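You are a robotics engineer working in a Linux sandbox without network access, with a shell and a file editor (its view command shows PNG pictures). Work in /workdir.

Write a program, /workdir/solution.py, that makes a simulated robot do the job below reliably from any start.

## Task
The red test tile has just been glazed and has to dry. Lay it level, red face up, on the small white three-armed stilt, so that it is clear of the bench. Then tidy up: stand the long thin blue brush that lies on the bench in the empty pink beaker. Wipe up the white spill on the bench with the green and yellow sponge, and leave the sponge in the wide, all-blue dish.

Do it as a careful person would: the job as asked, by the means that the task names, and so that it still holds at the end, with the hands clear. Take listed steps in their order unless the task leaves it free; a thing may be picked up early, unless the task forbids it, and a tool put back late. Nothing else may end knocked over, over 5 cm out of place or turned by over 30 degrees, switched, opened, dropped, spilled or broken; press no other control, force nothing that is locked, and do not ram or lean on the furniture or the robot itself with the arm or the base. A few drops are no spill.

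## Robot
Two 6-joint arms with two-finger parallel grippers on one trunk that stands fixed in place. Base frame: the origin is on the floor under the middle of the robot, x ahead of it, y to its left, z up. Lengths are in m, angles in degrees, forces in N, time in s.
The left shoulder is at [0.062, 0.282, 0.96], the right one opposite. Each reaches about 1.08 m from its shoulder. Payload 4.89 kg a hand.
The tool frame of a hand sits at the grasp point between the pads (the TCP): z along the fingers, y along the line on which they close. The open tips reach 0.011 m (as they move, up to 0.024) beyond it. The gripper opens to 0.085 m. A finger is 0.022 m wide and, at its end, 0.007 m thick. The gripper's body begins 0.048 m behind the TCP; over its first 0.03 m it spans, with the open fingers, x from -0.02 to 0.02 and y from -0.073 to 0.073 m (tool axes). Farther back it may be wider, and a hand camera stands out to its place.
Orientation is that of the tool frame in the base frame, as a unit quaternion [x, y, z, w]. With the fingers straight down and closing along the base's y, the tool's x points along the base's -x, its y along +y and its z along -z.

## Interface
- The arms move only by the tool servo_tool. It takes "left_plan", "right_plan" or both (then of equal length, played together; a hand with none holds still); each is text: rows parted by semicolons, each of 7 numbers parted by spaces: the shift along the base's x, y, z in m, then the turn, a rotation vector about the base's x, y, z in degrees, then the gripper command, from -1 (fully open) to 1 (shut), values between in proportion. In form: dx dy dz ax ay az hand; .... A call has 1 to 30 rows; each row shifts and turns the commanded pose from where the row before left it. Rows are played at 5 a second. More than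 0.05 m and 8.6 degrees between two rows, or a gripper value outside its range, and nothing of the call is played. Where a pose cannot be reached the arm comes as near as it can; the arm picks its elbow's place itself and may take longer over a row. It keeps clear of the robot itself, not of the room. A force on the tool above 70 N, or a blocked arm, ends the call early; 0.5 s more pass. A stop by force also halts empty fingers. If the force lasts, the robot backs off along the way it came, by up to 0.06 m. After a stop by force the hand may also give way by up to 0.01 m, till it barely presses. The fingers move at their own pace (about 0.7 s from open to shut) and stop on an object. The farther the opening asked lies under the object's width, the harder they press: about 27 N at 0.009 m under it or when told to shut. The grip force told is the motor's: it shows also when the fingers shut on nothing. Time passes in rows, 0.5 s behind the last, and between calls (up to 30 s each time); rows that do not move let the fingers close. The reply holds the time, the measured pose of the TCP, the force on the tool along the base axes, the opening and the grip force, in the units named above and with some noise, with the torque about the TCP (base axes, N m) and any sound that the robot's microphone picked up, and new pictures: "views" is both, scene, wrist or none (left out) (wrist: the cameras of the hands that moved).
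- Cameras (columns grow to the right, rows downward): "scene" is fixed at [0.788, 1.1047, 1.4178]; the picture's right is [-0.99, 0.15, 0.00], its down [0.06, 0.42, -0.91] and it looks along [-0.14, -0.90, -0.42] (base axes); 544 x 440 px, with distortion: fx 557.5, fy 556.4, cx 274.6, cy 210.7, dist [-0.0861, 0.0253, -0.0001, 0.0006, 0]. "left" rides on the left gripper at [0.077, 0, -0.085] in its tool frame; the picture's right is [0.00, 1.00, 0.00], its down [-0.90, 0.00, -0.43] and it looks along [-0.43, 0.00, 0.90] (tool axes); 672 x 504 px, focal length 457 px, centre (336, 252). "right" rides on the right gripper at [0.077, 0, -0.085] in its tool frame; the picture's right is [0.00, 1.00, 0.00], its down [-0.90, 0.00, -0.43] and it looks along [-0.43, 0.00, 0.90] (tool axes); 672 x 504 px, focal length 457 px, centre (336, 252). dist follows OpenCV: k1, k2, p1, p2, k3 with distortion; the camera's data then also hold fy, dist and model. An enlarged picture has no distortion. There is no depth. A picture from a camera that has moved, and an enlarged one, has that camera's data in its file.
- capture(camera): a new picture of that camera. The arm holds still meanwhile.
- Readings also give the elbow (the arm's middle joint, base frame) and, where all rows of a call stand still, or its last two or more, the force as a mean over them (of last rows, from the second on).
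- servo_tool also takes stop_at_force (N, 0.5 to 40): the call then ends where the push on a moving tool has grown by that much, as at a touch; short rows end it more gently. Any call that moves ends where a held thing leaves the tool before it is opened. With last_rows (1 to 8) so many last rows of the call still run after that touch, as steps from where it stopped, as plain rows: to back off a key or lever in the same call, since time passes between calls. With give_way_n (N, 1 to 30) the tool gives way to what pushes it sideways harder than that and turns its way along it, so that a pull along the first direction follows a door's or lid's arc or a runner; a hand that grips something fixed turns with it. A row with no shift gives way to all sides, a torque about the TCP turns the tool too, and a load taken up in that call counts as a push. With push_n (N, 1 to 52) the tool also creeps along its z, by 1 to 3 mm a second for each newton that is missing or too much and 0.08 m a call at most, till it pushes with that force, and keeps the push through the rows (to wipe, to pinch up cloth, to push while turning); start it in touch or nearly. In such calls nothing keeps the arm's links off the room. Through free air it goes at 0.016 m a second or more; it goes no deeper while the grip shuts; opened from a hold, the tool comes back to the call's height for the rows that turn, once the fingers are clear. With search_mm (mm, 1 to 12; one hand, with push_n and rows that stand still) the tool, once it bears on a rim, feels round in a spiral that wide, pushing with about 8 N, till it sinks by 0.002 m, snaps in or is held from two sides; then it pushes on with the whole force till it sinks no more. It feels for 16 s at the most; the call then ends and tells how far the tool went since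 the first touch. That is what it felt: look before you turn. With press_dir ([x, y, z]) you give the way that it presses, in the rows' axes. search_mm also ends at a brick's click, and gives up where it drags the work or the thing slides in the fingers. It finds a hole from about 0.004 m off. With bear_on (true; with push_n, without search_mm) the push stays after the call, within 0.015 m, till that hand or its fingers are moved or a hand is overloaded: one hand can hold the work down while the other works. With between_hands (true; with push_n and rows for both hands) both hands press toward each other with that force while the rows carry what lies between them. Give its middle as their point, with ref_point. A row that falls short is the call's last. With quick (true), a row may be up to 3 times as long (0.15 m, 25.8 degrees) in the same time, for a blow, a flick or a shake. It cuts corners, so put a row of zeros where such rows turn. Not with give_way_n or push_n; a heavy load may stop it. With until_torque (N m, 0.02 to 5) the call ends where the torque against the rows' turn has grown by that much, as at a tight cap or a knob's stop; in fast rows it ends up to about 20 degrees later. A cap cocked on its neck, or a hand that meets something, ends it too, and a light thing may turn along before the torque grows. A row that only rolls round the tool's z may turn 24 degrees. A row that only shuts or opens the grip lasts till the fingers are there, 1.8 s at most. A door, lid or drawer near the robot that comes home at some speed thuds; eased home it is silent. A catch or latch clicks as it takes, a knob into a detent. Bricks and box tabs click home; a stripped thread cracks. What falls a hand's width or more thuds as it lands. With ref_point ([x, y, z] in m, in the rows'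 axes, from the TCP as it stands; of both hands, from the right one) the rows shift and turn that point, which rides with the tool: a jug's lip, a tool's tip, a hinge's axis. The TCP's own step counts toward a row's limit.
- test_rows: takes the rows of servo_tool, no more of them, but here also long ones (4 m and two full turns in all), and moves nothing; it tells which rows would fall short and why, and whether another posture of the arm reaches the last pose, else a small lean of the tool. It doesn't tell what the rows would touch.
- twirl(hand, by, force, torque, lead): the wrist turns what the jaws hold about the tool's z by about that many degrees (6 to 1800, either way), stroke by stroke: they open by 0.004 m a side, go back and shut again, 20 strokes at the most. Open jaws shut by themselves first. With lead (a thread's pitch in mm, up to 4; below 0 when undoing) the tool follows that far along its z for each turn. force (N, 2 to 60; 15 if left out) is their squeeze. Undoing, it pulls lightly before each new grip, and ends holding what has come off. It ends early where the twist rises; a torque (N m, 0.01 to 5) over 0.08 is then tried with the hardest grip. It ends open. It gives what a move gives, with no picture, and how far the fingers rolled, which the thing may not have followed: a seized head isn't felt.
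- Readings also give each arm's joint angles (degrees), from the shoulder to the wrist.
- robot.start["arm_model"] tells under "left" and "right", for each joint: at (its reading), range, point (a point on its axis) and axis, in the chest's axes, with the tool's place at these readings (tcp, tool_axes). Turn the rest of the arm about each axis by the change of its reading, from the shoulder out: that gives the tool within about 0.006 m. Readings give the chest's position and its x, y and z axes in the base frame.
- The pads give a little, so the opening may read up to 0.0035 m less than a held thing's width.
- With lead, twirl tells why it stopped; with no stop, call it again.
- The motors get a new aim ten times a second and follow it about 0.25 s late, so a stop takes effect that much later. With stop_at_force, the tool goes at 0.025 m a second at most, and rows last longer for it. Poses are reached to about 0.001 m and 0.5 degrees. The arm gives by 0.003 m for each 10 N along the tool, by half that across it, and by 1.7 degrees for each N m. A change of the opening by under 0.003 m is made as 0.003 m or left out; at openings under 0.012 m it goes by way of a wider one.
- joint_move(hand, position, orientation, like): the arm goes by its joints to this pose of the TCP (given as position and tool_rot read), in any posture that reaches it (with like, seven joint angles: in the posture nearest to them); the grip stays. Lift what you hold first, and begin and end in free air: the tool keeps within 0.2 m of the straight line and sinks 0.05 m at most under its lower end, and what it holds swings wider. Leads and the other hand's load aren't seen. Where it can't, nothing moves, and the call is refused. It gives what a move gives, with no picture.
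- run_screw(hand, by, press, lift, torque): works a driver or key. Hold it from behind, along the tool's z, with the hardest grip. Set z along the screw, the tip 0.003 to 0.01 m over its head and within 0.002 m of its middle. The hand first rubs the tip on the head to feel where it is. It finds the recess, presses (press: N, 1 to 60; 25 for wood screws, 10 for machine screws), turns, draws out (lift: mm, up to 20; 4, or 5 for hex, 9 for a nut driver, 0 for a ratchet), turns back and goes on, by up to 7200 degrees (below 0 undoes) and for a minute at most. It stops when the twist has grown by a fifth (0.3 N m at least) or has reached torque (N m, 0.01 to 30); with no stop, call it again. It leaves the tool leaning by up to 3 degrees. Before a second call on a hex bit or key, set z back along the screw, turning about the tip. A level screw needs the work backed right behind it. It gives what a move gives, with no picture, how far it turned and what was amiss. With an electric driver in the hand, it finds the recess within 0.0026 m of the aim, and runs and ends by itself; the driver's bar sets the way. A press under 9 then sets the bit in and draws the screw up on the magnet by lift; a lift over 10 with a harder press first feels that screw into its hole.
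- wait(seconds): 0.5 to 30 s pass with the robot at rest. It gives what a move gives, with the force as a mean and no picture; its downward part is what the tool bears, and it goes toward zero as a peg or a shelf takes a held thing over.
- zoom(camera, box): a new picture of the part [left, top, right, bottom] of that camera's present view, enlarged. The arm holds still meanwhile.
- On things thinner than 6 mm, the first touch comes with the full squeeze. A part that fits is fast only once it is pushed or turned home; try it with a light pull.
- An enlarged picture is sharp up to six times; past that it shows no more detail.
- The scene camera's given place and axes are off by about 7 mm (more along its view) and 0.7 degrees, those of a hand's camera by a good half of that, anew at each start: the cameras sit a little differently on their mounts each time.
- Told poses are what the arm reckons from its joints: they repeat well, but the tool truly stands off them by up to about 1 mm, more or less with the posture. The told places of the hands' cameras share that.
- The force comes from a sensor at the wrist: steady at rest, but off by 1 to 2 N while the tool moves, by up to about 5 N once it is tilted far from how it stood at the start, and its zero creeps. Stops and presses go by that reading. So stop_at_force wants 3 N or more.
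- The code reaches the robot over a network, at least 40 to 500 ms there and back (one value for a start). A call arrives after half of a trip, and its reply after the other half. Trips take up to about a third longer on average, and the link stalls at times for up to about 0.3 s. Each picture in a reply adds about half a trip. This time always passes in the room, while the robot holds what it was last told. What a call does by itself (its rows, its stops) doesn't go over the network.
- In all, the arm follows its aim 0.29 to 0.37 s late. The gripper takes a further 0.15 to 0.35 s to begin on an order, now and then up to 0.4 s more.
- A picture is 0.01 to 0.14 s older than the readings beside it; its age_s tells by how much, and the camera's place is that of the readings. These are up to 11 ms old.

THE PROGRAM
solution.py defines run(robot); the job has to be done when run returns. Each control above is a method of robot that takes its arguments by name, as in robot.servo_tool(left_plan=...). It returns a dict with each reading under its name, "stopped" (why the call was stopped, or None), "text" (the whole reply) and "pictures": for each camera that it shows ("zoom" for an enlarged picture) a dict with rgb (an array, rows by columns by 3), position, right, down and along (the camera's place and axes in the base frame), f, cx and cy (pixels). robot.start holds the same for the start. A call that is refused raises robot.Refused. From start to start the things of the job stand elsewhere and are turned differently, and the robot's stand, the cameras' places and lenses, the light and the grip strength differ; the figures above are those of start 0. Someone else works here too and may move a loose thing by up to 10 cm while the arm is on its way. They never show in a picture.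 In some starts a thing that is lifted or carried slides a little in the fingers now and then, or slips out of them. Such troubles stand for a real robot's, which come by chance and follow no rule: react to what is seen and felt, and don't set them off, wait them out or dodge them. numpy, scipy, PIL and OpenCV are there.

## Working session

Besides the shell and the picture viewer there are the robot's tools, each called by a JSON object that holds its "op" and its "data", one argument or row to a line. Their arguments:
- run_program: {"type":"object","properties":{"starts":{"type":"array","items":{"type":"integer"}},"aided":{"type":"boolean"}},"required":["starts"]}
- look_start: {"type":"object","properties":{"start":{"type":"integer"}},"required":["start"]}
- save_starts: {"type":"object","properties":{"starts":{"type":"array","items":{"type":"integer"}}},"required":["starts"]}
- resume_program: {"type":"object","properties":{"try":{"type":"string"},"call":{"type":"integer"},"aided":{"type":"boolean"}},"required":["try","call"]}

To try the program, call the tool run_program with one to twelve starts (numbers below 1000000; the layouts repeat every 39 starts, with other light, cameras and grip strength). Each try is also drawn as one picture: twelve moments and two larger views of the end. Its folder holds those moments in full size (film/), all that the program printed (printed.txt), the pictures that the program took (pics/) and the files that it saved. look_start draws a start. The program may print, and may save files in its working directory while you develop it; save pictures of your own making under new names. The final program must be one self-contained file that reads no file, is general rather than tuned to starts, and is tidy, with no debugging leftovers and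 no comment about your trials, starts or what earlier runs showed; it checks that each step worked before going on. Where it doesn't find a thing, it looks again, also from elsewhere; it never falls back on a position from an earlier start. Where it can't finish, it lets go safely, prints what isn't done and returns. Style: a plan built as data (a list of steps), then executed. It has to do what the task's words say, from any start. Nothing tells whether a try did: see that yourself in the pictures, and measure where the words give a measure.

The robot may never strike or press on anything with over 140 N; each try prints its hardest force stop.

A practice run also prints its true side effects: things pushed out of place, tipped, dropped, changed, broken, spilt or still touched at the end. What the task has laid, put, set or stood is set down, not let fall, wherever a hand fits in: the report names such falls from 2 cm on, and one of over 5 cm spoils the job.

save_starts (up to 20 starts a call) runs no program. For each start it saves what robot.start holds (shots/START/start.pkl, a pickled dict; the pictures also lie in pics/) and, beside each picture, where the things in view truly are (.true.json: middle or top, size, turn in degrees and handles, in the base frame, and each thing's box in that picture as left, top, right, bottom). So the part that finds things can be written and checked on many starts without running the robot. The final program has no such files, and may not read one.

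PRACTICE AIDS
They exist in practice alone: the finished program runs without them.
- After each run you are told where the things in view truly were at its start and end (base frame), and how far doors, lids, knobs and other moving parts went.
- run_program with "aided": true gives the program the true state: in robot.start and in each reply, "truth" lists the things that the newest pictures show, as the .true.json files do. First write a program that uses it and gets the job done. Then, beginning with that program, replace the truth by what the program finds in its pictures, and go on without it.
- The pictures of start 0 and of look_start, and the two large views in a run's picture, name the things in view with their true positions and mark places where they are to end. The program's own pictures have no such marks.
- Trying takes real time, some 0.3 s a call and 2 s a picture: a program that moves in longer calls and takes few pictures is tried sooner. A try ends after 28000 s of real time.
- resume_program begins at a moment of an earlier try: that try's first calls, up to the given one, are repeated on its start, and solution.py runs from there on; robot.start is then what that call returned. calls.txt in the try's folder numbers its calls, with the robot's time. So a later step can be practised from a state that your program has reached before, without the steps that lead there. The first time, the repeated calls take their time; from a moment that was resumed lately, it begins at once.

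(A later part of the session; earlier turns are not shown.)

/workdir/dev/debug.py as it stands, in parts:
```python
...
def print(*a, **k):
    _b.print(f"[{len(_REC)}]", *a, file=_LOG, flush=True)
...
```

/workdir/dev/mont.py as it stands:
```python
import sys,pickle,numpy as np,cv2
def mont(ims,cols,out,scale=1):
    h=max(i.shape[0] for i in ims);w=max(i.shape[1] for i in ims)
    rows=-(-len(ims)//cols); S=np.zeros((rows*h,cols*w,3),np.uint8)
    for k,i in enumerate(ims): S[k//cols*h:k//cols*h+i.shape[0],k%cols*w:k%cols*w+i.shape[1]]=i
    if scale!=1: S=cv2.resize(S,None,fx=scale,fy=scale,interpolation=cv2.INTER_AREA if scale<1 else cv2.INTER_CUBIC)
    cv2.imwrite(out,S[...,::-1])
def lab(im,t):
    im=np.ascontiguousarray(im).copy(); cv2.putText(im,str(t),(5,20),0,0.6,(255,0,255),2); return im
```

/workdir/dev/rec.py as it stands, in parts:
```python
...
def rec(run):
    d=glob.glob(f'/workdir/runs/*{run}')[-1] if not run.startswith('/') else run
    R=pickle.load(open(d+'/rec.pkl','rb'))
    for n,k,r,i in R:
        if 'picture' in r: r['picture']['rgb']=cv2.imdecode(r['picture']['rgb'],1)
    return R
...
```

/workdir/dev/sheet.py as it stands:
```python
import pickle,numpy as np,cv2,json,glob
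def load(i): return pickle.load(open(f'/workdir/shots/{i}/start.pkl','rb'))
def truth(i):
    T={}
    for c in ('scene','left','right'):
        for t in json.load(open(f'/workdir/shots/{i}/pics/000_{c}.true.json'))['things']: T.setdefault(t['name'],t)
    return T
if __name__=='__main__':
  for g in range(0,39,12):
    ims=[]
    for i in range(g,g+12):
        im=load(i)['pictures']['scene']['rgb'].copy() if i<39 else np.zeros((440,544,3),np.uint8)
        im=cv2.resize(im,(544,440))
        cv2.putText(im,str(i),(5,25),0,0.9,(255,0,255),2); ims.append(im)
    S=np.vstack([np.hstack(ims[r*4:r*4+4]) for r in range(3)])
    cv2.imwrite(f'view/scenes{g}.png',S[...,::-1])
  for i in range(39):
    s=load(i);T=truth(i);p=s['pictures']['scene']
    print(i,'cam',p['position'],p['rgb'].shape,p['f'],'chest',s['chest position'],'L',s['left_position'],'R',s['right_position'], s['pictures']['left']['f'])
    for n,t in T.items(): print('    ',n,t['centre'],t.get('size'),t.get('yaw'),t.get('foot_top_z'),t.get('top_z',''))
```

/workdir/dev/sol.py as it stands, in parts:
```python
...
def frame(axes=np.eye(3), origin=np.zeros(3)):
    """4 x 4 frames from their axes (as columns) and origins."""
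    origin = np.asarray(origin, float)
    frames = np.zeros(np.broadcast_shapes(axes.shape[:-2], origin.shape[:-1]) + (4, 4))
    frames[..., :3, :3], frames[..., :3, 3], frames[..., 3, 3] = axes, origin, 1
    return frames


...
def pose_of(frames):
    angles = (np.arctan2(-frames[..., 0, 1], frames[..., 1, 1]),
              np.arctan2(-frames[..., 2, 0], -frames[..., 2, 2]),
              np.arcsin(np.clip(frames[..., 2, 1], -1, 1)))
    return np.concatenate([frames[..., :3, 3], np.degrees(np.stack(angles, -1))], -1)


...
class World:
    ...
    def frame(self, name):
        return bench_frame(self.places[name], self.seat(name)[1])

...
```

```bash
cd /workdir; cat dev/parts/60_worker.py
```

```text
# ---------------------------------------------------------------- the work

JOB_THINGS = ("tile", "stilt", "brush", "beaker", "sponge", "dish", "spill")
BYSTANDERS = ("pan", "plaque")


def around(place, reach):
    return np.repeat(place[:2], 2) + reach * np.array([-1, 1, -1, 1])


def disc(place, radius, cell, height=0.0):
    """Points that fill a level disc round a place."""
    span = np.arange(-radius, radius + cell / 2, cell)
    points = grid(span + place[0], span + place[1], (BENCH + height,))
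    return points[apart(points, place) <= radius]


def some(points, count=17):
    return points[np.linspace(0, len(points) - 1, count).astype(int)]


class Worker:
    def __init__(self, robot):
        self.robot, self.world = robot, World()
        self.arms = self.left, self.right = Arm(robot, "left"), Arm(robot, "right")
        self.finished, self.last_seen = set(), np.zeros(3)
        self.stain, self.whiteness = None, None

    # ---- getting about

    def go(self, arm, pose):
        if travel_cost(arm.pose, pose) > 0.002:
            for via in self.world.route(arm.linkage, arm.pose, pose, arm.front, bool(arm.load)):
                arm.move(via)

    def park(self, arm):
        self.go(arm, np.array([0.38, 0.47 * arm.linkage.side, 1.25, 0, 0, 0]))

    def travel(self, arm, pose):
        """Take one hand to a pose, with the other out of its way."""
        self.park(self.right if arm is self.left else self.left)
        self.go(arm, pose)

    # ---- looking

    def get_bearings(self):
        """Calibrate the hand cameras and find the extruder, which tells where all fittings are."""
        for arm, y in ((self.left, 0.14), (self.right, -0.14)):
            pictures = [self.robot.start["pictures"][arm.name]]
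            self.travel(arm, np.array([0.48, y, 1.24, 0, 0, 0]))
            arm.mount_error = mount_error(pictures + [arm.picture()], arm.frame)
        shape = SHAPES["extruder"]
        for arm, y, yaw in ((self.right, -0.13, 0), (self.right, -0.3, 15), (self.left, 0.05, -15)):
            self.travel(arm, np.array([0.5, y, 1.22, yaw, 15, 0]))
            place, score = find(shape, arm.view(), (0.5, 1.3, -0.5, 0.2), seeds=4)
            if score > shape.enough:
                break
        else:
            raise Trouble("the bench's machines are not to be seen")
        for _ in range(2):
            ahead = min(place[0] - 0.24, self.right.pose[0] + 0.16)
            self.travel(self.right, np.array([ahead, place[1], 1.14, 0, 15, 0]))
            closer, score = find(shape, self.right.view(), around(place, 0.3), seeds=4)
            place = closer if score > shape.enough else place
        self.world.anchor = place

    def view_of(self, points, reach, arms=None, **options):
        """A view of some points, by that one of the arms which can see them best."""
        arms = arms or [arm for arm in self.arms if arm.load] or self.arms
        options = [(*best_viewpoint(self.world, arm, some(points), reach, **options), arm) for arm in arms]
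        pose, _, arm = max(options, key=lambda option: option[1])
        if pose is None:
            raise Trouble("no hand can get a view")
        self.travel(arm, pose)
        return arm.view()

    def view_from_near(self, arm, points, near, **options):
        """A view by an arm that stays close to the pose that it is to work from."""
        level = arm.load and arm.load.name != "brush"
        attitudes = near[3:] + grid((0, -20, 20), (0,) if level else (0, -15, 15, -30, 30, -45, 45), (0,))
        return self.view_of(points, 0.2, [arm], near=near, attitudes=attitudes, **options)

    def outline_of(self, name):
        """The points that a camera has to see to find a thing."""
        return located(self.world.frame(name), np.vstack([probe.less for probe in SHAPES[name].probes]))

    def spot(self, view, name, area):
        """Note where a thing is if it shows in a view, even in part; tells whether it does."""
        shape, view = SHAPES[name], view.lowered(self.world.seat(name)[1])
        place, score = find(shape, view, area)
        near, fit = refit(shape, view, self.world.places[name])
        share = view.match(shape.probes, bench_frame(near))[1]
        if fit > shape.enough * max(share, 0.55) and not score > max(fit, shape.enough):
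            place = near
        elif score <= shape.enough:
            return False
        self.world.places[name] = place
        return True

    def survey(self, wanted, everywhere=False):
        """Look over the bench patch by patch, and then again from elsewhere, till all wanted is found."""
        x0, x1, y0, y1 = self.world.area
        patches = grid(np.linspace(x0, x1, 5)[1::2], np.linspace(y0, y1, 9)[1::2], (0,))
        order = patches[:, 1] + 0.1 * patches[:, 0] if everywhere else apart(patches, self.last_seen)
        eyes = [[] for _ in patches]
        scores = {name: SHAPES[name].enough for name in (*wanted, *BYSTANDERS) if name not in self.world.places}
        for index in np.tile(np.argsort(order), 3):
            if all(name in self.world.places for name in wanted) and (all(eyes) or not everywhere):
                return
            points = disc(patches[index], 0.17, 0.04, 0.01)
            view = self.view_of(points[distance(points, self.world.fittings()) > 0.005], 0.42, unlike=eyes[index])
            eyes[index].append(view.eye)
            for name in scores:
                place, score = find(SHAPES[name], view, self.world.area)
                if score > scores[name]:
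                    self.world.places[name], scores[name] = place, score
        missing = [name for name in wanted if name not in self.world.places]
        if missing:
            raise Trouble(f"the {' and the '.join(missing)} can't be found")

    def look_over(self):
        if self.world.anchor is None:
            self.get_bearings()
        self.survey(JOB_THINGS, everywhere=True)

    def forget(self, name):
        self.last_seen = self.world.places.pop(name)

    def locate(self, name, view, arm=None):
        """Bring a thing's place up to date from a view, else from round about; tells how far it was off."""
        before = self.world.places[name]
        area, unseen, eyes = around(before, 0.22), disc(before, 0.13, 0.03), [view.eye]
        for other in set(self.world.places) - self.finished - {name, "spill"}:
            if apart(self.world.places[other], before) < 0.2:
                self.spot(view, other, area)
        while not self.spot(view, name, area):
            if len(eyes) > 3:
                self.forget(name)
                raise Trouble(f"the {name} is no longer where it was")
            if arm and arm.load:
                view = self.view_from_near(arm, unseen, arm.pose, subject=name, unlike=eyes)
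            else:
                view = self.view_of(unseen, 0.33, subject=name, unlike=eyes)
            eyes.append(view.eye)
        print("locate", name, len(eyes), (self.world.places[name] - before).round(4))
        return float(apart(self.world.places[name], before)) if len(eyes) == 1 else np.inf

    def look_at(self, name, reach=0.25):
        view = self.view_of(self.outline_of(name), reach, subject=name)
        self.locate(name, view)
        return view

    # ---- taking hold

    def hold(self, name, bases):
        """The arm that holds a thing in such a way that it can take it to each of the bases."""
        for _ in range(6):
            for arm in self.arms:
                if arm.load and arm.load.name == name:
                    return arm
            missing = [thing for thing in (name, *bases) if thing not in self.world.places]
            if missing:
                self.survey(missing)
            choice = best_grip(self.world, self.arms, name, [goal_at(base, self.world.places[base]) for base in bases])
            if choice:
                self.pick(name, *choice)
            elif max([self.recheck(thing) for thing in (name, bases[-1])]) < 0.005:
                self.bring_closer(name, (0.6, self.world.places[bases[-1]][1] / 3))
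        raise Trouble(f"no good grip on the {name} was found")

    def recheck(self, name):
        return self.locate(name, self.view_of(self.outline_of(name), 0.25, subject=name))

    def bring_closer(self, name, near):
        """Get a thing to an open place that both arms reach: lifted there, or else drawn out."""
        goal = goal_at("bench", open_place(self.world, name, near))
        choice = best_grip(self.world, self.arms, name, [goal])
        if choice:
            if self.pick(name, *choice):
                self.lower(choice[0], goal)
        elif name == "sponge":
            self.drag(name)
        else:
            raise Trouble(f"the {name} is out of reach")

    def drag(self, name):
        arm, start, end = best_drag(self.world, self.arms, name)
        self.park(self.right if arm is self.left else self.left)
        arm.set_opening(0)
        self.go(arm, shifted(start, 0.025 * UP))
        if arm.touch(shifted(start, -0.016 * UP), stride=0.003):
            arm.move(shifted(end, (arm.pose[2] - end[2] - 0.001) * UP), stride=0.008)
            self.world.places[name] = self.world.places[name] + (*(end - start)[:2], 0)
        arm.move(shifted(arm.pose, 0.035 * UP))
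        self.park(arm)
        arm.set_opening(OPEN)
        self.recheck(name)

    def pick(self, name, arm, grip):
        """Grip a thing and lift it; False if it turns out to lie elsewhere, so that the grip is to be chosen anew."""
        handling = grip.handling
        pose, room = room_to_grip(self.world, arm, name, grip)
        arm.set_opening(OPEN)
        for close in (False, True):
            hover = backed(pose, grip.standoff)
            if close:
                arm.set_opening(handling.approach)
                self.travel(arm, hover)
            view = arm.view() if close else self.view_from_near(arm, self.outline_of(name), hover, subject=name)
            moved, earlier = self.locate(name, view), pose
            pose, room = room_to_grip(self.world, arm, name, grip)
            if moved > 0.015 or abs(pose[3] - earlier[3]) > 12 or room < LEAST_ROOM - 0.002:
                return False
        arm.move(backed(pose, grip.standoff))
        self.reach_down(arm, pose, name)
        arm.set_opening(handling.asked)
        arm.load = Load(name, np.linalg.inv(arm.frame) @ self.world.frame(name), handling.width)
        self.forget(name)
        if not arm.holding or abs(arm.width - handling.width) > (0.012 if handling.asked else 0.0045):
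            arm.load = None
            raise Trouble(f"the fingers missed the {name}")
        arm.move(shifted(arm.pose, 0.025 * UP), stride=0.005)
        self.check_load(arm)
        return True

    def reach_down(self, arm, pose, name):
        """Bring the open fingers round a thing; for a thin one, they feel for the bench first."""
        tips = located(hand_frame(pose), tip_corners(arm.opening))[:, 2].min() - BENCH
        thin = tips < 0.008
        stop = shifted(pose, (0.004 - tips) * UP) if thin else pose
        if arm.touch(stop, stride=0.004):
            if arm.pose[2] > max(pose[2], stop[2]) + 0.003:
                raise Trouble(f"the fingers met something on their way to the {name}")
            pose = shifted(arm.pose, max(tips, 0.001) * UP) if thin else arm.pose
        elif thin and arm.touch(shifted(pose, -(tips + 0.003) * UP), stride=0.001):
            print("felt", name, round(arm.pose[2] + tips - pose[2], 4), arm.force)
            pose[2] = np.clip(arm.pose[2] + tips, pose[2] - 0.0015, pose[2] + 0.002)
        arm.move(pose, stride=0.003)

    def check_load(self, arm):
        """Make sure that the load is still held, and see how it sits in the fingers now."""
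        load, view = arm.load, arm.view(of_load=True)
        if not arm.holding:
            raise Trouble(f"the {load.name} has slipped out")
        shape, held = SHAPES[load.name], arm.frame @ load.frame
        pads = arm.frame @ frame(origin=(0, 0, tip_reach(arm.width) - 0.004))
        seen, score = fit_in_space(shape, [view], held, pads, (0.002, 0, 0.002, 0, 3, 0))
        before, share = view.match(shape.probes, held[None])
        print("load", load.name, arm.width, arm.squeeze, before.round(2), share.round(2), round(score, 2), (pose_of(np.linalg.inv(pads) @ seen @ np.linalg.inv(held) @ pads @ hand_frame(np.zeros(6)))[[0, 2, 4]] * (1000, 1000, 1)).round(1))

    # ---- putting down

    def pose_for(self, arm, goal):
        poses, room = room_to_put(self.world, arm, arm.load, goal)
        if room.max() < LEAST_ROOM - 0.002:
            raise Trouble(f"the {arm.load.name} can't be put down as it is held")
        merit = np.minimum(room, AMPLE_ROOM) - 0.02 * travel_cost(poses, arm.pose)
        return poses[np.argmax(merit - (room < min(room.max(), 0.012)))]

    def put(self, name, base):
        """Take a thing to its base, which is looked at once more just before it is set down."""
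        arm = self.hold(name, [base])
        for _ in range(4):
            goal = goal_at(base, self.world.places[base])
            hover = shifted(self.pose_for(arm, goal), goal.hover * UP)
            if self.locate(base, self.view_from_near(arm, self.outline_of(base), hover, subject=base), arm) < 0.02:
                return self.lower(arm, goal_at(base, self.world.places[base]))
        raise Trouble(f"the {base} is not seen in the same place twice")

    def lower(self, arm, goal):
        """Set the load down by touch, let go and draw back."""
        name = arm.load.name
        self.travel(arm, shifted(self.pose_for(arm, goal), goal.hover * UP))
        self.check_load(arm)
        pose = self.pose_for(arm, goal)
        arm.move(shifted(pose, goal.hover * UP))
        blocked = arm.touch(shifted(pose, 0.01 * UP), stride=0.005)
        met = blocked or arm.touch(shifted(pose, -0.004 * UP), force=3, stride=0.001)
        print("lower", name, blocked, met, round(arm.pose[2] - pose[2], 4), arm.force)
        if blocked or (not met and goal.base == "stilt"):
            arm.move(shifted(pose, goal.hover * UP), stride=0.01)
            raise Trouble(f"the {name} did not come down on the {goal.base} as it should")
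        place = place_of(arm.frame @ arm.load.frame)
        arm.set_opening(0.075 if name == "sponge" else min(arm.width + 0.022, OPEN))
        arm.load, self.world.places[name] = None, place
        if goal.base == "beaker":
            self.world.places[name], self.world.bodies[name] = self.world.places["beaker"], STANDING_BRUSH
        arm.move(backed(arm.pose, goal.retreat), stride=0.012)
        arm.set_opening(OPEN)

    def free_hands(self):
        """After trouble: draw the hands back, set down what they still hold, and open them."""
        for arm in self.arms:
            arm.read(self.robot.wait(seconds=0.5))
            if arm.holding:
                arm.glide(shifted(arm.pose, 0.02 * UP), 0.005)
                self.lower(arm, goal_at("bench", open_place(self.world, arm.load.name, arm.pose)))
            else:
                if arm.load:
                    self.last_seen, arm.load = arm.pose, None
                arm.set_opening(min(arm.width + 0.02, OPEN))
                if arm.pose[2] < BENCH + 0.1:
                    arm.glide(backed(arm.pose, 0.05), 0.01)
                arm.set_opening(OPEN)

    # ---- wiping

    def see_stain(self):
        """Look at the whole of the spill's place, and note the points that are white."""
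        unseen = disc(self.world.places["spill"], 0.075, 0.002)
        unseen = unseen[distance(unseen, self.world.solids(("spill", "bench"))) > 0.01]
        count, stain, eyes = len(unseen), [], []
        while len(unseen) > 0.03 * count and len(eyes) < 4:
            loaded = [arm for arm in self.arms if arm.load]
            view = (self.view_from_near(loaded[0], unseen, loaded[0].pose, unlike=eyes) if loaded
                    else self.view_of(unseen, 0.28, unlike=eyes))
            eyes.append(view.eye)
            white = np.min([view.sample("white", unseen + 0.0015 * way) for way in circle(1, 0, 4)[1]], 0)
            if self.whiteness is None:
                self.whiteness = np.nanpercentile(white, 85)
            stain.append(unseen[white > 0.55 * self.whiteness])
            unseen = unseen[np.isnan(white)]
        self.stain = np.vstack(stain)
        print("stain", len(self.stain), len(unseen), count, len(eyes), self.whiteness)

    def wipe(self, name, base):
        """Press the sponge on the bench and take it to and fro over what is still white."""
        if self.stain is None:
            self.see_stain()
        arm = self.hold(name, [base, "dish"])
        for overshoot in (0.02, 0.01, 0.0):
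            way, room = wiping_way(self.world, arm, self.stain, overshoot)
            if room > LEAST_ROOM:
                break
        else:
            raise Trouble("there is no room to wipe")
        self.travel(arm, shifted(way[0], 0.02 * UP))
        self.check_load(arm)
        arm.touch(shifted(way[0], -0.006 * UP), force=6)
        sunk = arm.pose[2] - way[0, 2]
        print("wipe", round(sunk, 4), arm.force, len(way))
        for pose in way[1:]:
            arm.move(shifted(pose, sunk * UP), stride=0.012)
        arm.move(shifted(arm.pose, 0.03 * UP), stride=0.008)

    # ---- checking the results

    def rests_level(self, name, base):
        """Seen from two sides, the tile is level, clear of the bench and over the stilt's middle."""
        views = [self.look_at(name, 0.18)]
        views.append(self.view_of(self.outline_of(name), 0.18, subject=name, unlike=[views[0].eye]))
        guess = self.world.frame(name)
        seen, score = fit_in_space(SHAPES[name], views, guess, guess, (0.002, 0.002, 0.002, 2, 2, 2))
        height, off = seen[2, 3] - BENCH, apart(seen[:3, 3], self.world.places[base])
        tilt = np.degrees(np.arccos(min(seen[2, 2], 1)))
        print("level", round(score, 2), round(height, 4), round(off, 4), round(tilt, 1))
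        return score > 0.4 and height > STILT_HEIGHT / 2 and tilt < 6 and off < 0.012

    def stands_in(self, name, base):
        """Seen from above, the blue handle shows in the mouth of the beaker."""
        view = self.view_of(self.outline_of(base), 0.25, subject=base)
        self.locate(base, view)
        mouth = disc(self.world.places[base], BEAKER_RADIUS - 0.005, 0.001, BEAKER_HEIGHT)
        blue = np.sum(view.sample("blue", mouth) > 0.3)
        print("blue", blue)
        if blue > 40:
            return True
        self.world.bodies[name] = BODIES[name]
        self.forget(name)
        return False

    def is_clean(self, name, base):
        self.see_stain()
        return len(self.stain) < 5

    def lies_in(self, name, base):
        view = self.look_at(name)
        self.spot(view, base, around(self.world.places[base], 0.2))
        print("in dish", apart(self.world.places[name], self.world.places[base]))
        return apart(self.world.places[name], self.world.places[base]) < 0.02


# ---------------------------------------------------------------- the plan

@dataclass
class Step:
    aim: str
    action: callable
    check: callable
    things: tuple
    attempts: int = 5


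PLAN = [
    Step("lay the tile level on the stilt", Worker.put, Worker.rests_level, ("tile", "stilt")),
    Step("stand the brush in the beaker", Worker.put, Worker.stands_in, ("brush", "beaker")),
    Step("wipe up the spill", Worker.wipe, Worker.is_clean, ("sponge", "spill")),
    Step("leave the sponge in the dish", Worker.put, Worker.lies_in, ("sponge", "dish")),
]


def attempt(action, *arguments):
    """Run an action; gives whether it went without trouble, and its result."""
    try:
        return True, action(*arguments)
    except Trouble as trouble:
        print(f"Trouble: {trouble}.")
        return False, None


def carry_out(worker, step):
    """Work at a step till its check confirms it; tells whether it did."""
    worker.finished -= set(step.things)
    for _ in range(step.attempts):
        smooth, _ = attempt(step.action, worker, *step.things)
        if smooth:
            smooth, confirmed = attempt(step.check, worker, *step.things)
            if confirmed:
                return True
        if not smooth:
            attempt(worker.free_hands)
    attempt(worker.free_hands)
    return False


def run(robot):
    worker = Worker(robot)
    attempt(worker.look_over)
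    done = {}
    for step in PLAN:
        done[step.aim] = carry_out(worker, step)
        if done[step.aim] and step.action is Worker.put:
            worker.finished |= set(step.things)
    for arm in worker.arms:
        attempt(worker.park, arm)
    print(done)
```

```bash
cd /workdir; for s in 27 28 35; do echo == $s; grep -v '^\[[0-9]*\] \(locate\|felt\|lower\)' runs/011_start$s/log.txt | cut -c1-200 | head -50; done; cat dev/rec.py dev/tplan.py dev/tplace.py
```

```text
== 27
[59] load tile 0.0499 21.7 [0.53] [0.76] 0.55 [-1.1  1.1  0. ]
[65] load tile 0.0499 21.4 [0.62] [0.76] 0.63 [-1.1  1.1  0.2]
[77] level 0.9 0.0052 0.0015 1.6
[92] load brush 0.0072 21.6 [0.39] [0.43] 0.45 [ 1.   6.9 10.3]
[99] load brush 0.0072 21.5 [0.34] [0.43] 0.39 [-2.4  2.9  2.1]
[109] blue 256
[112] stain 1422 0 4404 1 1.0
[142] Trouble: the sponge is no longer where it was.
[185] Trouble: the sponge is no longer where it was.
[228] Trouble: the sponge is no longer where it was.
[271] Trouble: the sponge is no longer where it was.
[315] Trouble: the sponge is no longer where it was.
[360] Trouble: the sponge is no longer where it was.
[402] Trouble: the sponge is no longer where it was.
[444] Trouble: the sponge is no longer where it was.
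[486] Trouble: the sponge is no longer where it was.
[528] Trouble: the sponge is no longer where it was.
[534] {'lay the tile level on the stilt': True, 'stand the brush in the beaker': True, 'wipe up the spill': False, 'leave the sponge in the dish': False}
[534] calls 534 pics 114 real 2212 cpu 30 clock [1021.2]
== 28
[58] load tile 0.0502 42.1 [0.53] [0.74] 0.63 [-0.1  2.4  3.6]
[64] load tile 0.0502 42.9 [0.57] [0.74] 0.64 [1.5 0.6 2.1]
[76] level 0.92 0.0086 0.0009 0.9
[91] load brush 0.0073 42.9 [0.24] [0.25] 0.28 [ 2.1 -2.1 -3.7]
[92] STOPPED stopped in row 4 (right hand): the held thing left the tool; the commanded pose is now the measured one ['carry_out', 'attempt', 'put', 'view_from_near', 'view_of', 'travel', 'go', 'move'
[92] Trouble: the right hand did not get to its pose (stopped in row 4 (right hand): the held thing left the tool; the commanded pose is now the measured one).
[115] load brush 0.0073 43.2 [0.28] [0.29] 0.28 [-0.5 -1.5  6. ]
[121] load brush 0.0073 42.5 [0.28] [0.29] 0.28 [  1.4  -0.3 -10.5]
[132] blue 151
[136] stain 1458 0 4404 1 0.8661473
[155] STOPPED stopped in row 9 (left hand): the arm was blocked (forearm on something outside); the commanded pose is now the measured one ['carry_out', 'attempt', 'wipe', 'hold', 'bring_closer', 'dra
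[155] Trouble: the left hand did not get to its pose (stopped in row 9 (left hand): the arm was blocked (forearm on something outside); the commanded pose is now the measured one).
[171] STOPPED stopped in row 4 (left hand): the arm was blocked (forearm on something outside); the commanded pose is now the measured one ['carry_out', 'attempt', 'wipe', 'hold', 'bring_closer', 'dra
[171] Trouble: the left hand did not get to its pose (stopped in row 4 (left hand): the arm was blocked (forearm on something outside); the commanded pose is now the measured one).
[187] STOPPED stopped in row 4 (left hand): the arm was blocked (forearm on something outside); the commanded pose is now the measured one ['carry_out', 'attempt', 'wipe', 'hold', 'bring_closer', 'dra
[187] Trouble: the left hand did not get to its pose (stopped in row 4 (left hand): the arm was blocked (forearm on something outside); the commanded pose is now the measured one).
[204] STOPPED stopped in row 4 (left hand): the arm was blocked (forearm on something outside); the commanded pose is now the measured one ['carry_out', 'attempt', 'wipe', 'hold', 'bring_closer', 'dra
[204] Trouble: the left hand did not get to its pose (stopped in row 4 (left hand): the arm was blocked (forearm on something outside); the commanded pose is now the measured one).
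[220] STOPPED stopped in row 4 (left hand): the arm was blocked (forearm on something outside); the commanded pose is now the measured one ['carry_out', 'attempt', 'wipe', 'hold', 'bring_closer', 'dra
[220] Trouble: the left hand did not get to its pose (stopped in row 4 (left hand): the arm was blocked (forearm on something outside); the commanded pose is now the measured one).
[238] STOPPED stopped in row 4 (left hand): the arm was blocked (forearm on something outside); the commanded pose is now the measured one ['carry_out', 'attempt', 'put', 'hold', 'bring_closer', 'drag
[238] Trouble: the left hand did not get to its pose (stopped in row 4 (left hand): the arm was blocked (forearm on something outside); the commanded pose is now the measured one).
[255] STOPPED stopped in row 4 (left hand): the arm was blocked (forearm on something outside); the commanded pose is now the measured one ['carry_out', 'attempt', 'put', 'hold', 'bring_closer', 'drag
[255] Trouble: the left hand did not get to its pose (stopped in row 4 (left hand): the arm was blocked (forearm on something outside); the commanded pose is now the measured one).
[271] STOPPED stopped in row 4 (left hand): the arm was blocked (forearm on something outside); the commanded pose is now the measured one ['carry_out', 'attempt', 'put', 'hold', 'bring_closer', 'drag
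[271] Trouble: the left hand did not get to its pose (stopped in row 4 (left hand): the arm was blocked (forearm on something outside); the commanded pose is now the measured one).
[287] STOPPED stopped in row 4 (left hand): the arm was blocked (forearm on something outside); the commanded pose is now the measured one ['carry_out', 'attempt', 'put', 'hold', 'bring_closer', 'drag
[287] Trouble: the left hand did not get to its pose (stopped in row 4 (left hand): the arm was blocked (forearm on something outside); the commanded pose is now the measured one).
[303] STOPPED stopped in row 4 (left hand): the arm was blocked (forearm on something outside); the commanded pose is now the measured one ['carry_out', 'attempt', 'put', 'hold', 'bring_closer', 'drag
[303] Trouble: the left hand did not get to its pose (stopped in row 4 (left hand): the arm was blocked (forearm on something outside); the commanded pose is now the measured one).
[312] {'lay the tile level on the stilt': True, 'stand the brush in the beaker': True, 'wipe up the spill': False, 'leave the sponge in the dish': False}
[312] calls 312 pics 53 real 1269 cpu 24 clock [602.4]
== 35
[60] load tile 0.0698 23.0 [0.61] [0.84] 0.66 [ 0.9 -1.6 -2.4]
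[66] load tile 0.0698 22.9 [0.56] [0.84] 0.61 [ 0.5 -0.  -0.6]
[77] level 0.89 0.0084 0.0014 1.8
[98] load brush 0.0072 23.1 [0.35] [0.36] 0.42 [-3.4  5.4  4.7]
[102] load brush 0.0072 22.5 [0.36] [0.36] 0.39 [-2.  0. -3.]
[123] load brush 0.0072 22.8 [0.36] [0.36] 0.46 [-3.6  7.6  6. ]
[130] load brush 0.0072 22.7 [0.33] [0.37] 0.36 [ 5.5 -2.9  2.4]
[140] blue 241
[144] stain 1396 0 4404 1 0.83931214
[173] load sponge 0.041 4.4 [-0.] [0.4] 0.13 [ 4.  2. -0.]
[174] STOPPED stopped in row 8 (right hand): the held thing left the tool; the commanded pose is now the measured one ['carry_out', 'attempt', 'wipe', 'travel', 'go', 'move', 'glide', 'play']
[174] Trouble: the right hand did not get to its pose (stopped in row 8 (right hand): the held thing left the tool; the commanded pose is now the measured one).
[197] load sponge 0.0407 3.9 [0.] [0.4] 0.14 [-0.6 -1.2  7.9]
[198] STOPPED stopped in row 5 (right hand): the held thing left the tool; the commanded pose is now the measured one ['carry_out', 'attempt', 'wipe', 'travel', 'go', 'move', 'glide', 'play']
[198] Trouble: the right hand did not get to its pose (stopped in row 5 (right hand): the held thing left the tool; the commanded pose is now the measured one).
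[204] Trouble: the sponge has slipped out.
[208] Trouble: the sponge has slipped out.
[247] load sponge 0.0418 3.8 [-0.] [0.4] 0.13 [-3.2  0.8  7.9]
[248] STOPPED stopped in row 6 (right hand): the held thing left the tool; the commanded pose is now the measured one ['carry_out', 'attempt', 'wipe', 'travel', 'go', 'move', 'glide', 'play']
[248] Trouble: the right hand did not get to its pose (stopped in row 6 (right hand): the held thing left the tool; the commanded pose is now the measured one).
[254] Trouble: the sponge has slipped out.
[258] Trouble: the sponge has slipped out.
[300] load sponge 0.0418 3.8 [0.] [0.4] 0.13 [-0.1 -1.3  6.2]
[301] STOPPED stopped in row 5 (right hand): the held thing left the tool; the commanded pose is now the measured one ['carry_out', 'attempt', 'put', 'view_from_near', 'view_of', 'travel', 'go', 'move
[301] Trouble: the right hand did not get to its pose (stopped in row 5 (right hand): the held thing left the tool; the commanded pose is now the measured one).
[307] Trouble: the sponge has slipped out.
[313] Trouble: the sponge has slipped out.
[352] load sponge 0.041 3.8 [0.] [0.4] 0.13 [ 1.  -0.5  4.5]
[353] STOPPED stopped in row 6 (right hand): the held thing left the tool; the commanded pose is now the measured one ['carry_out', 'attempt', 'put', 'view_from_near', 'view_of', 'travel', 'go', 'move
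[353] Trouble: the right hand did not get to its pose (stopped in row 6 (right hand): the held thing left the tool; the commanded pose is now the measured one).
[385] load sponge 0.041 4.1 [0.] [0.4] 0.12 [3.9 0.4 0.2]
[386] STOPPED stopped in row 6 (right hand): the held thing left the tool; the commanded pose is now the measured one ['carry_out', 'attempt', 'put', 'view_from_near', 'view_of', 'travel', 'go', 'move
[386] Trouble: the right hand did not get to its pose (stopped in row 6 (right hand): the held thing left the tool; the commanded pose is now the measured one).
[421] load sponge 0.0407 4.3 [0.] [0.42] 0.13 [-1.1 -2.3  8.1]
[422] STOPPED stopped in row 5 (right hand): the held thing left the tool; the commanded pose is now the measured one ['carry_out', 'attempt', 'put', 'view_from_near', 'view_of', 'travel', 'go', 'move
[422] Trouble: the right hand did not get to its pose (stopped in row 5 (right hand): the held thing left the tool; the commanded pose is now the measured one).
[428] Trouble: the sponge has slipped out.
[434] {'lay the tile level on the stilt': True, 'stand the brush in the beaker': True, 'wipe up the spill': False, 'leave the sponge in the dish': False}
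[434] calls 434 pics 89 real 2085 cpu 25 clock [695.6]
import pickle,sys,cv2,numpy as np,glob
from mont import *
def rec(run):
    d=glob.glob(f'/workdir/runs/*{run}')[-1] if not run.startswith('/') else run
    R=pickle.load(open(d+'/rec.pkl','rb'))
    for n,k,r,i in R:
        if 'picture' in r: r['picture']['rgb']=cv2.imdecode(r['picture']['rgb'],1)
    return R
if __name__=='__main__':
    R=rec(sys.argv[1]); lo,hi=(int(sys.argv[2]),int(sys.argv[3])) if len(sys.argv)>3 else (0,9999)
    ims=[lab(r['picture']['rgb'],f"{j} {k['camera'][0]} {'/'.join(s[:7] for s in i['stack'][:-2])}") for j,(n,k,r,i) in enumerate(R) if 'picture' in r and lo<=j<=hi]
    cols=int(sys.argv[4]) if len(sys.argv)>4 else 4
    mont(ims,cols,'/workdir/view/rec.png',min(1,2/cols))
from sol import *
from sheet import load,truth
from tplace import *
import time,sys
class R:
    def __init__(s,i): s.start=load(i)
def setup(i):
    w=Worker(R(i)); T=truth(i); off=OFF[i]
    w.world.anchor=np.array([.69+off[0],-.18+off[1],0])
    for n in N:
        if N[n] in T: w.world.places[n]=tplace(n,T[N[n]])
    w.world.places['spill']=w.world.anchor+(-.21,-.02,0)
    for a in w.arms: a.pose=np.array([0.38, 0.47 * a.linkage.side, 1.25, 0, 0, 0])
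    return w
if __name__=='__main__':
  for i in (map(int,sys.argv[1:]) if sys.argv[1:] else range(39)):
    w=setup(i); W=w.world; out=f'{i:2d}'; t=time.time()
    for n,bases in (('tile',['stilt']),('brush',['beaker']),('sponge',['spill','dish'])):
        G=[goal_at(b,W.places[b]) for b in bases]
        c=best_grip(W,w.arms,n,G)
        if c:
            a,g=c; p,r=room_to_grip(W,a,n,g); L=Load(n,np.linalg.inv(g.frame),g.handling.width)
            out+=f' | {n[:3]} {a.name[0]} p{p[4]:.0f} r{p[5]:.0f} w{g.handling.width*1000:.0f} {r*1000:.0f}/'+'/'.join('%.0f'%(1000*room_to_put(W,a,L,x)[1].max()) for x in G)
            if n=='brush': out+=' x%.0f y%.0f'%(g.frame[0,3]*1000,pose_of(g.frame)[3])
        else:
            goal=goal_at("bench", open_place(W,n,(0.6,W.places[bases[-1]][1]/3))); c=best_grip(W,w.arms,n,[goal])
            if c: out+=f' | {n[:3]} RELAY {c[0].name[0]} {pose_of(c[1].frame)[[0,4,5]].round(2)} to {goal.frames[0,:2,3].round(2)} {room_to_grip(W,c[0],n,c[1])[1]*1000:.0f}'
            elif n=='sponge':
                try: a,s,e=best_drag(W,w.arms,n); out+=f' | DRAG {a.name[0]} p{s[4]:.0f} {(e-s)[:2].round(2)}'
                except Trouble as e: out+=' | NODRAG'
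            else: out+=f' | {n} NONE'
        W.places[n]=W.places[bases[-1]]
        if n=='brush': W.bodies['brush']=STANDING_BRUSH
    print(out,'%.0fs'%(time.time()-t))
import numpy as np
N={'tile':'glaze test tile','stilt':'kiln stilt','brush':'underglaze brush','beaker':'bisque beaker','sponge':'sponge','dish':'stoneware dish','plaque':'powdered enamel plaque','pan':'underglaze pan'}
def tplace(n,t):
    c=np.array(t['centre'][:2]); y=t.get('yaw',0)
    if n=='tile': y+=90
    if n=='stilt': c=c-0.0067*np.array([np.cos(np.radians(y)),np.sin(np.radians(y))])
    if n=='sponge':
        k=np.array(t['corners']); e=max([k[1]-k[0],k[2]-k[1]],key=lambda v:np.linalg.norm(v[:2])); y=np.degrees(np.arctan2(e[1],e[0]))
    return np.array([*c,y])
PER={'tile':360,'stilt':120,'brush':360,'sponge':180,'plaque':90}
OX={28:0,**{i:.3 for i in (0,4,7,11,12,25,26,29,30)},**{i:.2 for i in (8,10,13,17,18,22,23,24,31)}}
OY={**{i:0 for i in (2,3,4,9,12,19,28,31,32,33,36)},**{i:.1 for i in (0,14,15,18,22,27,34)}}
OFF={i:(OX.get(i,.25),OY.get(i,.05)) for i in range(39)}
```

```bash
cd /workdir/dev; python3 rec.py 011_start35 160 200 4; cp ../view/rec.png ../view/rec35.png; python3 rec.py 011_start27 112 145 4; cp ../view/rec.png ../view/rec27.png; grep -v '^\[[0-9]*\] \(locate\|felt\|lower\)' ../runs/011_start38/log.txt | cut -c1-200 | head -30
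```

```text
[59] load tile 0.0706 22.5 [0.62] [0.85] 0.65 [-0.   0.2  0.2]
[65] load tile 0.0706 23.0 [0.58] [0.85] 0.78 [-2.5  3.8  2.3]
[76] level 0.91 0.0085 0.0013 0.9
[92] load brush 0.0072 22.4 [0.29] [0.29] 0.29 [-0. -0.  0.]
[99] load brush 0.0072 22.6 [0.28] [0.29] 0.28 [  3.6  -3.6 -13.7]
[109] blue 181
[113] stain 1396 0 4404 1 1.0
[192] Trouble: no good grip on the sponge was found.
[268] Trouble: no good grip on the sponge was found.
[345] Trouble: no good grip on the sponge was found.
[423] Trouble: no good grip on the sponge was found.
[501] Trouble: no good grip on the sponge was found.
[578] Trouble: no good grip on the sponge was found.
[655] Trouble: no good grip on the sponge was found.
[732] Trouble: no good grip on the sponge was found.
[810] Trouble: no good grip on the sponge was found.
[885] Trouble: no good grip on the sponge was found.
[890] {'lay the tile level on the stilt': True, 'stand the brush in the beaker': True, 'wipe up the spill': False, 'leave the sponge in the dish': False}
[890] calls 890 pics 207 real 3691 cpu 41 clock [1839.8]
```

View /workdir/view/rec35.png

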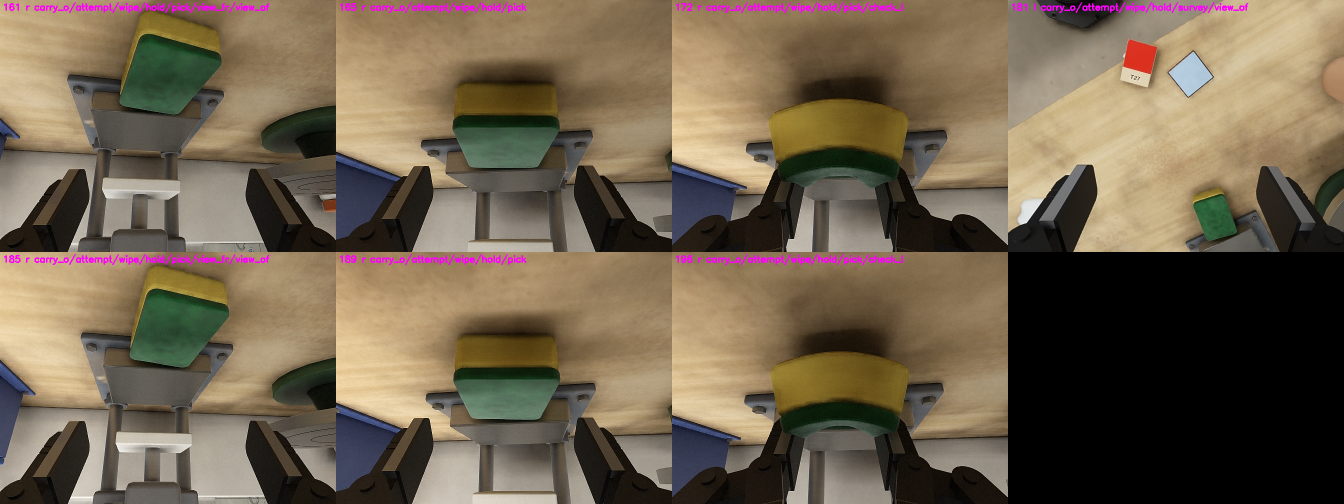

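View /workdir/view/rec27.png

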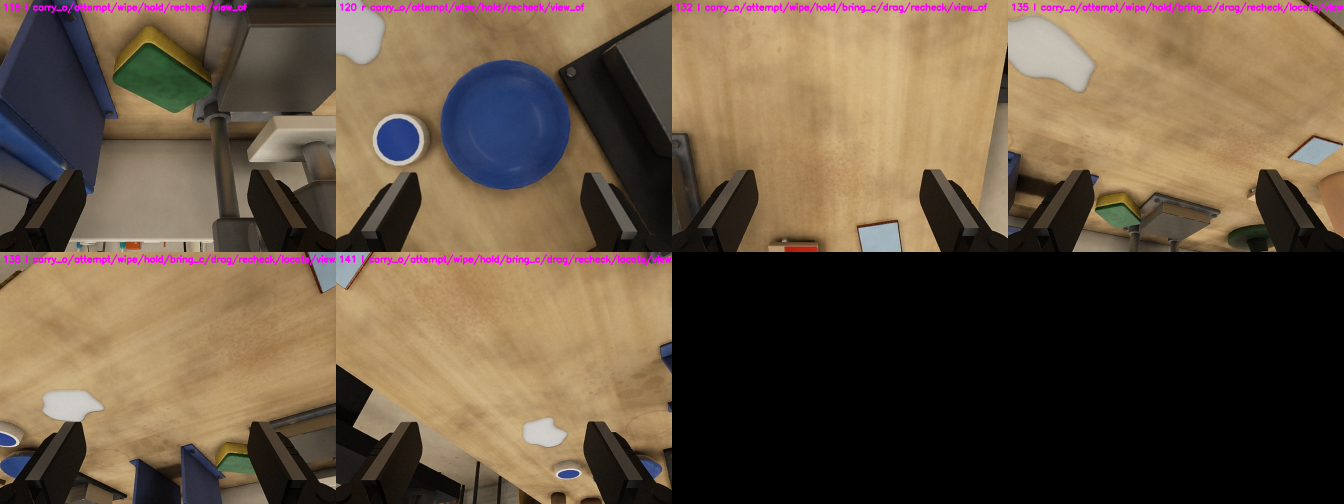

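```bash
cd /workdir/dev; cat > calls.py <<'EOF'
from sol import *
from rec import rec
import sys
R=rec(sys.argv[1]); lo,hi=int(sys.argv[2]),int(sys.argv[3])
for j,(n,k,r,i) in enumerate(R):
    if not lo<=j<=hi or n in('wait',): continue
    if n=='capture':
        t=[x for x in r.get('truth',[]) if len(sys.argv)>4 and sys.argv[4] in x['name']]
        print(j,'capture',k['camera'],[(x['centre'],x.get('yaw')) for x in t]); continue
    a='left' if 'left_plan' in k else 'right'
    f=frame(Rotation.from_quat(r[a+'_tool_rot']).as_matrix(),r[a+'_position'])
    p=pose_of(f)
    print(j,a[0],'/'.join(i['stack'][3:-1])[-42:],k[a+'_plan'].count(';')+1,p[:3].round(4),p[3:].round(0),'F',r[a+'_contact_force'],'w',r[a+'_grip_width'],r[a+'_finger_force'],(r['stopped'] or '')[:0] or ('STOP' if r['stopped'] else ''))
EOF
python3 calls.py 011_start35 162 175 sponge; python3 calls.py 011_start27 116 130 sponge; python3 calls.py 011_start38 116 145 sponge;  python3 calls.py 011_start28 146 156 sponge
```

```text
162 r hold/pick/set_opening 3 [0.8488 0.1516 1.0113] [11. 40. -0.] F [-0.4, -0.4, -0.8] w 0.0781 0.0 
163 r hold/pick/travel/go/move/glide 3 [0.8505 0.164  0.952 ] [-8. 40.  0.] F [-0.2, -0.5, -0.8] w 0.0781 0.0 
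165 capture right [([0.901, 0.158, 0.896], None)]
166 r hold/pick/move/glide 1 [0.8498 0.1672 0.9512] [-10.  40.   0.] F [-0.4, -0.4, -0.8] w 0.0785 0.0 
167 r hold/pick/reach_down/touch/glide 13 [0.8805 0.1622 0.9143] [-10.  40.   0.] F [-0.5, -0.5, -1.0] w 0.0781 0.0 
168 r hold/pick/reach_down/move/glide 1 [0.8811 0.1614 0.9129] [-10.  40.   0.] F [-0.4, -0.3, -0.7] w 0.0781 0.0 
169 r hold/pick/set_opening 3 [0.8805 0.162  0.9156] [-10.  40.  -0.] F [-2.5, -0.4, 3.2] w 0.0421 6.6 
170 r hold/pick/move/glide 6 [0.8803 0.1616 0.9379] [-10.  40.  -0.] F [0.4, -0.8, -3.3] w 0.041 3.5 
172 capture right [([0.902, 0.157, 0.907], None)]
173 r travel/go/move/glide 11 [0.7879 0.0491 1.0066] [-30.  34.   1.] F [-0.4, -0.8, -0.9] w 0.0392 0.1 STOP
116 l /recheck/view_of/travel/park/go/move/glide 10 [0.6558 0.2528 1.2047] [-23.  26.   0.] F [0.7, 0.2, -0.2] w 0.0852 0.0 
117 l /recheck/view_of/travel/park/go/move/glide 9 [0.3806 0.4697 1.2504] [-0.  0. -0.] F [1.0, -0.2, -0.2] w 0.0852 0.2 
118 r hold/recheck/view_of/travel/go/move/glide 19 [ 0.8144 -0.3566  1.0505] [-120.  -25.   -1.] F [-0.2, 0.6, -0.5] w 0.0852 0.0 
120 capture right [([1.027, 0.073, 0.896], None)]
121 r hold/bring_closer/drag/set_opening 3 [ 0.8143 -0.357   1.0502] [-120.  -25.   -0.] F [0.3, 0.1, -0.8] w 0.0 17.2 
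122 r hold/bring_closer/drag/go/move/glide 21 [0.8093 0.0438 0.9452] [-31.  42.  -5.] F [-1.3, -0.6, 1.4] w 0.0 16.8 
123 r hold/bring_closer/drag/go/move/glide 9 [1.0067 0.0679 0.9608] [15. 55.  0.] F [-2.2, 0.1, 1.3] w 0.0 16.7 
124 r hold/bring_closer/drag/touch/glide 14 [1.0057 0.0665 0.9253] [15. 55.  0.] F [-1.7, 0.3, 3.5] w 0.0 12.5 STOP
125 r hold/bring_closer/drag/move/glide 30 [0.7658 0.0458 0.9239] [15. 55.  0.] F [-1.0, 0.6, 0.8] w 0.0 16.8 
126 r hold/bring_closer/drag/move/glide 5 [0.7273 0.0429 0.9243] [15. 55. -0.] F [-1.4, 0.5, 0.4] w 0.0 16.2 
127 r hold/bring_closer/drag/move/glide 1 [0.7273 0.0422 0.9596] [15. 55. -0.] F [-1.0, 0.6, 0.5] w 0.0 16.7 
128 r hold/bring_closer/drag/park/go/move/glide 18 [ 0.3794 -0.4699  1.2491] [0. 0. 0.] F [0.5, 0.4, -0.2] w 0.0 16.9 
129 r hold/bring_closer/drag/set_opening 3 [ 0.3798 -0.4701  1.2495] [0. 0. 0.] F [0.5, -0.3, -1.1] w 0.0852 0.0 
130 l /drag/recheck/view_of/travel/go/move/glide 14 [0.746  0.0918 1.0647] [ 90. -10.   0.] F [0.8, -0.6, -0.2] w 0.0852 0.1 
116 capture right [([0.973, 0.008, 0.896], None)]
117 r hold/recheck/view_of/travel/go/move/glide 11 [ 0.7922 -0.4223  1.1052] [-30.   5.   0.] F [-0.5, 1.0, 0.3] w 0.0853 0.0 
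119 capture right [([0.973, 0.008, 0.896], None)]
120 r hold/bring_closer/drag/set_opening 3 [ 0.7924 -0.4227  1.1047] [-30.   5.   0.] F [-0.3, 0.6, 0.0] w 0.0 18.5 
121 r hold/bring_closer/drag/go/move/glide 12 [0.8986 0.0277 1.0188] [-15.  45.  -0.] F [0.1, -0.5, 0.4] w 0.0 18.2 
122 r hold/bring_closer/drag/go/move/glide 3 [0.9548 0.013  0.9618] [-15.  45.   0.] F [0.3, -0.3, 0.6] w 0.0 18.5 
123 r hold/bring_closer/drag/touch/glide 14 [0.9538 0.0138 0.9279] [-15.  45.  -0.] F [0.4, -0.6, 3.0] w 0.0 13.1 STOP
124 r hold/bring_closer/drag/move/glide 30 [ 0.7139 -0.0075  0.9263] [-15.  45.  -0.] F [0.4, -0.1, 0.6] w 0.0 18.9 
125 r hold/bring_closer/drag/move/glide 5 [ 0.6741 -0.0115  0.9265] [-15.  45.  -0.] F [0.8, -0.3, 0.3] w 0.0 18.7 
126 r hold/bring_closer/drag/move/glide 1 [ 0.675  -0.0113  0.9612] [-15.  45.  -0.] F [0.4, -0.3, 0.4] w 0.0 18.1 
127 r hold/bring_closer/drag/park/go/move/glide 16 [ 0.38   -0.4707  1.2511] [0. 0. 1.] F [-0.3, 0.4, -0.1] w 0.0 18.4 
128 r hold/bring_closer/drag/set_opening 3 [ 0.3802 -0.4702  1.2513] [0. 0. 0.] F [-0.2, 0.6, 0.0] w 0.0853 0.0 
129 r /drag/recheck/view_of/travel/go/move/glide 15 [ 0.7092 -0.0498  1.0633] [-60. -10.  -0.] F [-0.3, 1.0, 0.4] w 0.0853 0.1 
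131 capture right [([0.928, 0.002, 0.913], None)]
132 r echeck/locate/view_of/travel/go/move/glide 12 [ 0.5621 -0.0107  1.0647] [-0. 20. -0.] F [0.3, 0.1, 0.3] w 0.0853 0.1 
134 capture right [([0.928, 0.002, 0.913], None)]
135 r hold/recheck/view_of/travel/go/move/glide 8 [ 8.5020e-01 -2.0000e-04  1.0631e+00] [ 0. 20. -0.] F [-0.1, 0.2, 0.5] w 0.0853 0.0 
137 capture right [([0.928, 0.002, 0.913], None)]
138 r hold/recheck/view_of/travel/go/move/glide 11 [ 0.8172 -0.4331  1.0503] [-30.   5.   0.] F [-0.1, 0.7, 0.6] w 0.0853 0.0 
140 capture right [([0.928, 0.002, 0.913], None)]
141 r /recheck/view_of/travel/park/go/move/glide 13 [ 0.3817 -0.4708  1.2508] [-0. -0.  0.] F [-0.5, 0.7, 0.8] w 0.0853 0.1 
142 l hold/recheck/view_of/travel/go/move/glide 19 [0.8821 0.072  1.0495] [120. -25.  -0.] F [0.4, -0.5, -0.1] w 0.0853 0.0 
144 capture left [([0.928, 0.002, 0.913], None)]
145 r k/locate/view_of/travel/park/go/move/glide 1 [ 0.3801 -0.4704  1.2499] [-0.  0.  0.] F [-0.1, 0.5, 0.5] w 0.0853 0.1 
146 capture right [([0.852, -0.023, 0.896], None)]
147 r hold/recheck/view_of/travel/go/move/glide 7 [ 0.6002 -0.2076  1.0651] [141. -31.  -8.] F [-0.2, 0.2, 1.0] w 0.0851 0.0 
148 r hold/recheck/view_of/travel/go/move/glide 5 [ 0.6058 -0.3067  1.0507] [120. -25.   0.] F [-0.1, 0.4, -0.2] w 0.0851 0.1 
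150 capture right [([0.852, -0.023, 0.896], None)]
151 r hold/bring_closer/drag/park/go/move/glide 19 [ 0.3798 -0.4691  1.2505] [0. 0. 0.] F [0.1, -0.4, 0.1] w 0.0851 0.0 
152 l hold/bring_closer/drag/set_opening 3 [0.3808 0.4701 1.2496] [ 0.  0. -0.] F [-0.4, -0.3, 0.5] w 0.0 34.5 
153 l hold/bring_closer/drag/go/move/glide 15 [ 0.5183 -0.038   1.0369] [19. 37. -2.] F [-0.5, 0.3, -0.4] w 0.0 34.6 
154 l hold/bring_closer/drag/go/move/glide 9 [ 0.8168 -0.0222  0.9673] [ 1. 34.  0.] F [0.5, -0.3, -0.6] w 0.0 34.3 STOP
156 l set_opening 3 [ 0.8168 -0.0222  0.9673] [ 1. 34.  0.] F [0.9, -0.3, -0.8] w 0.0201 0.0 
```

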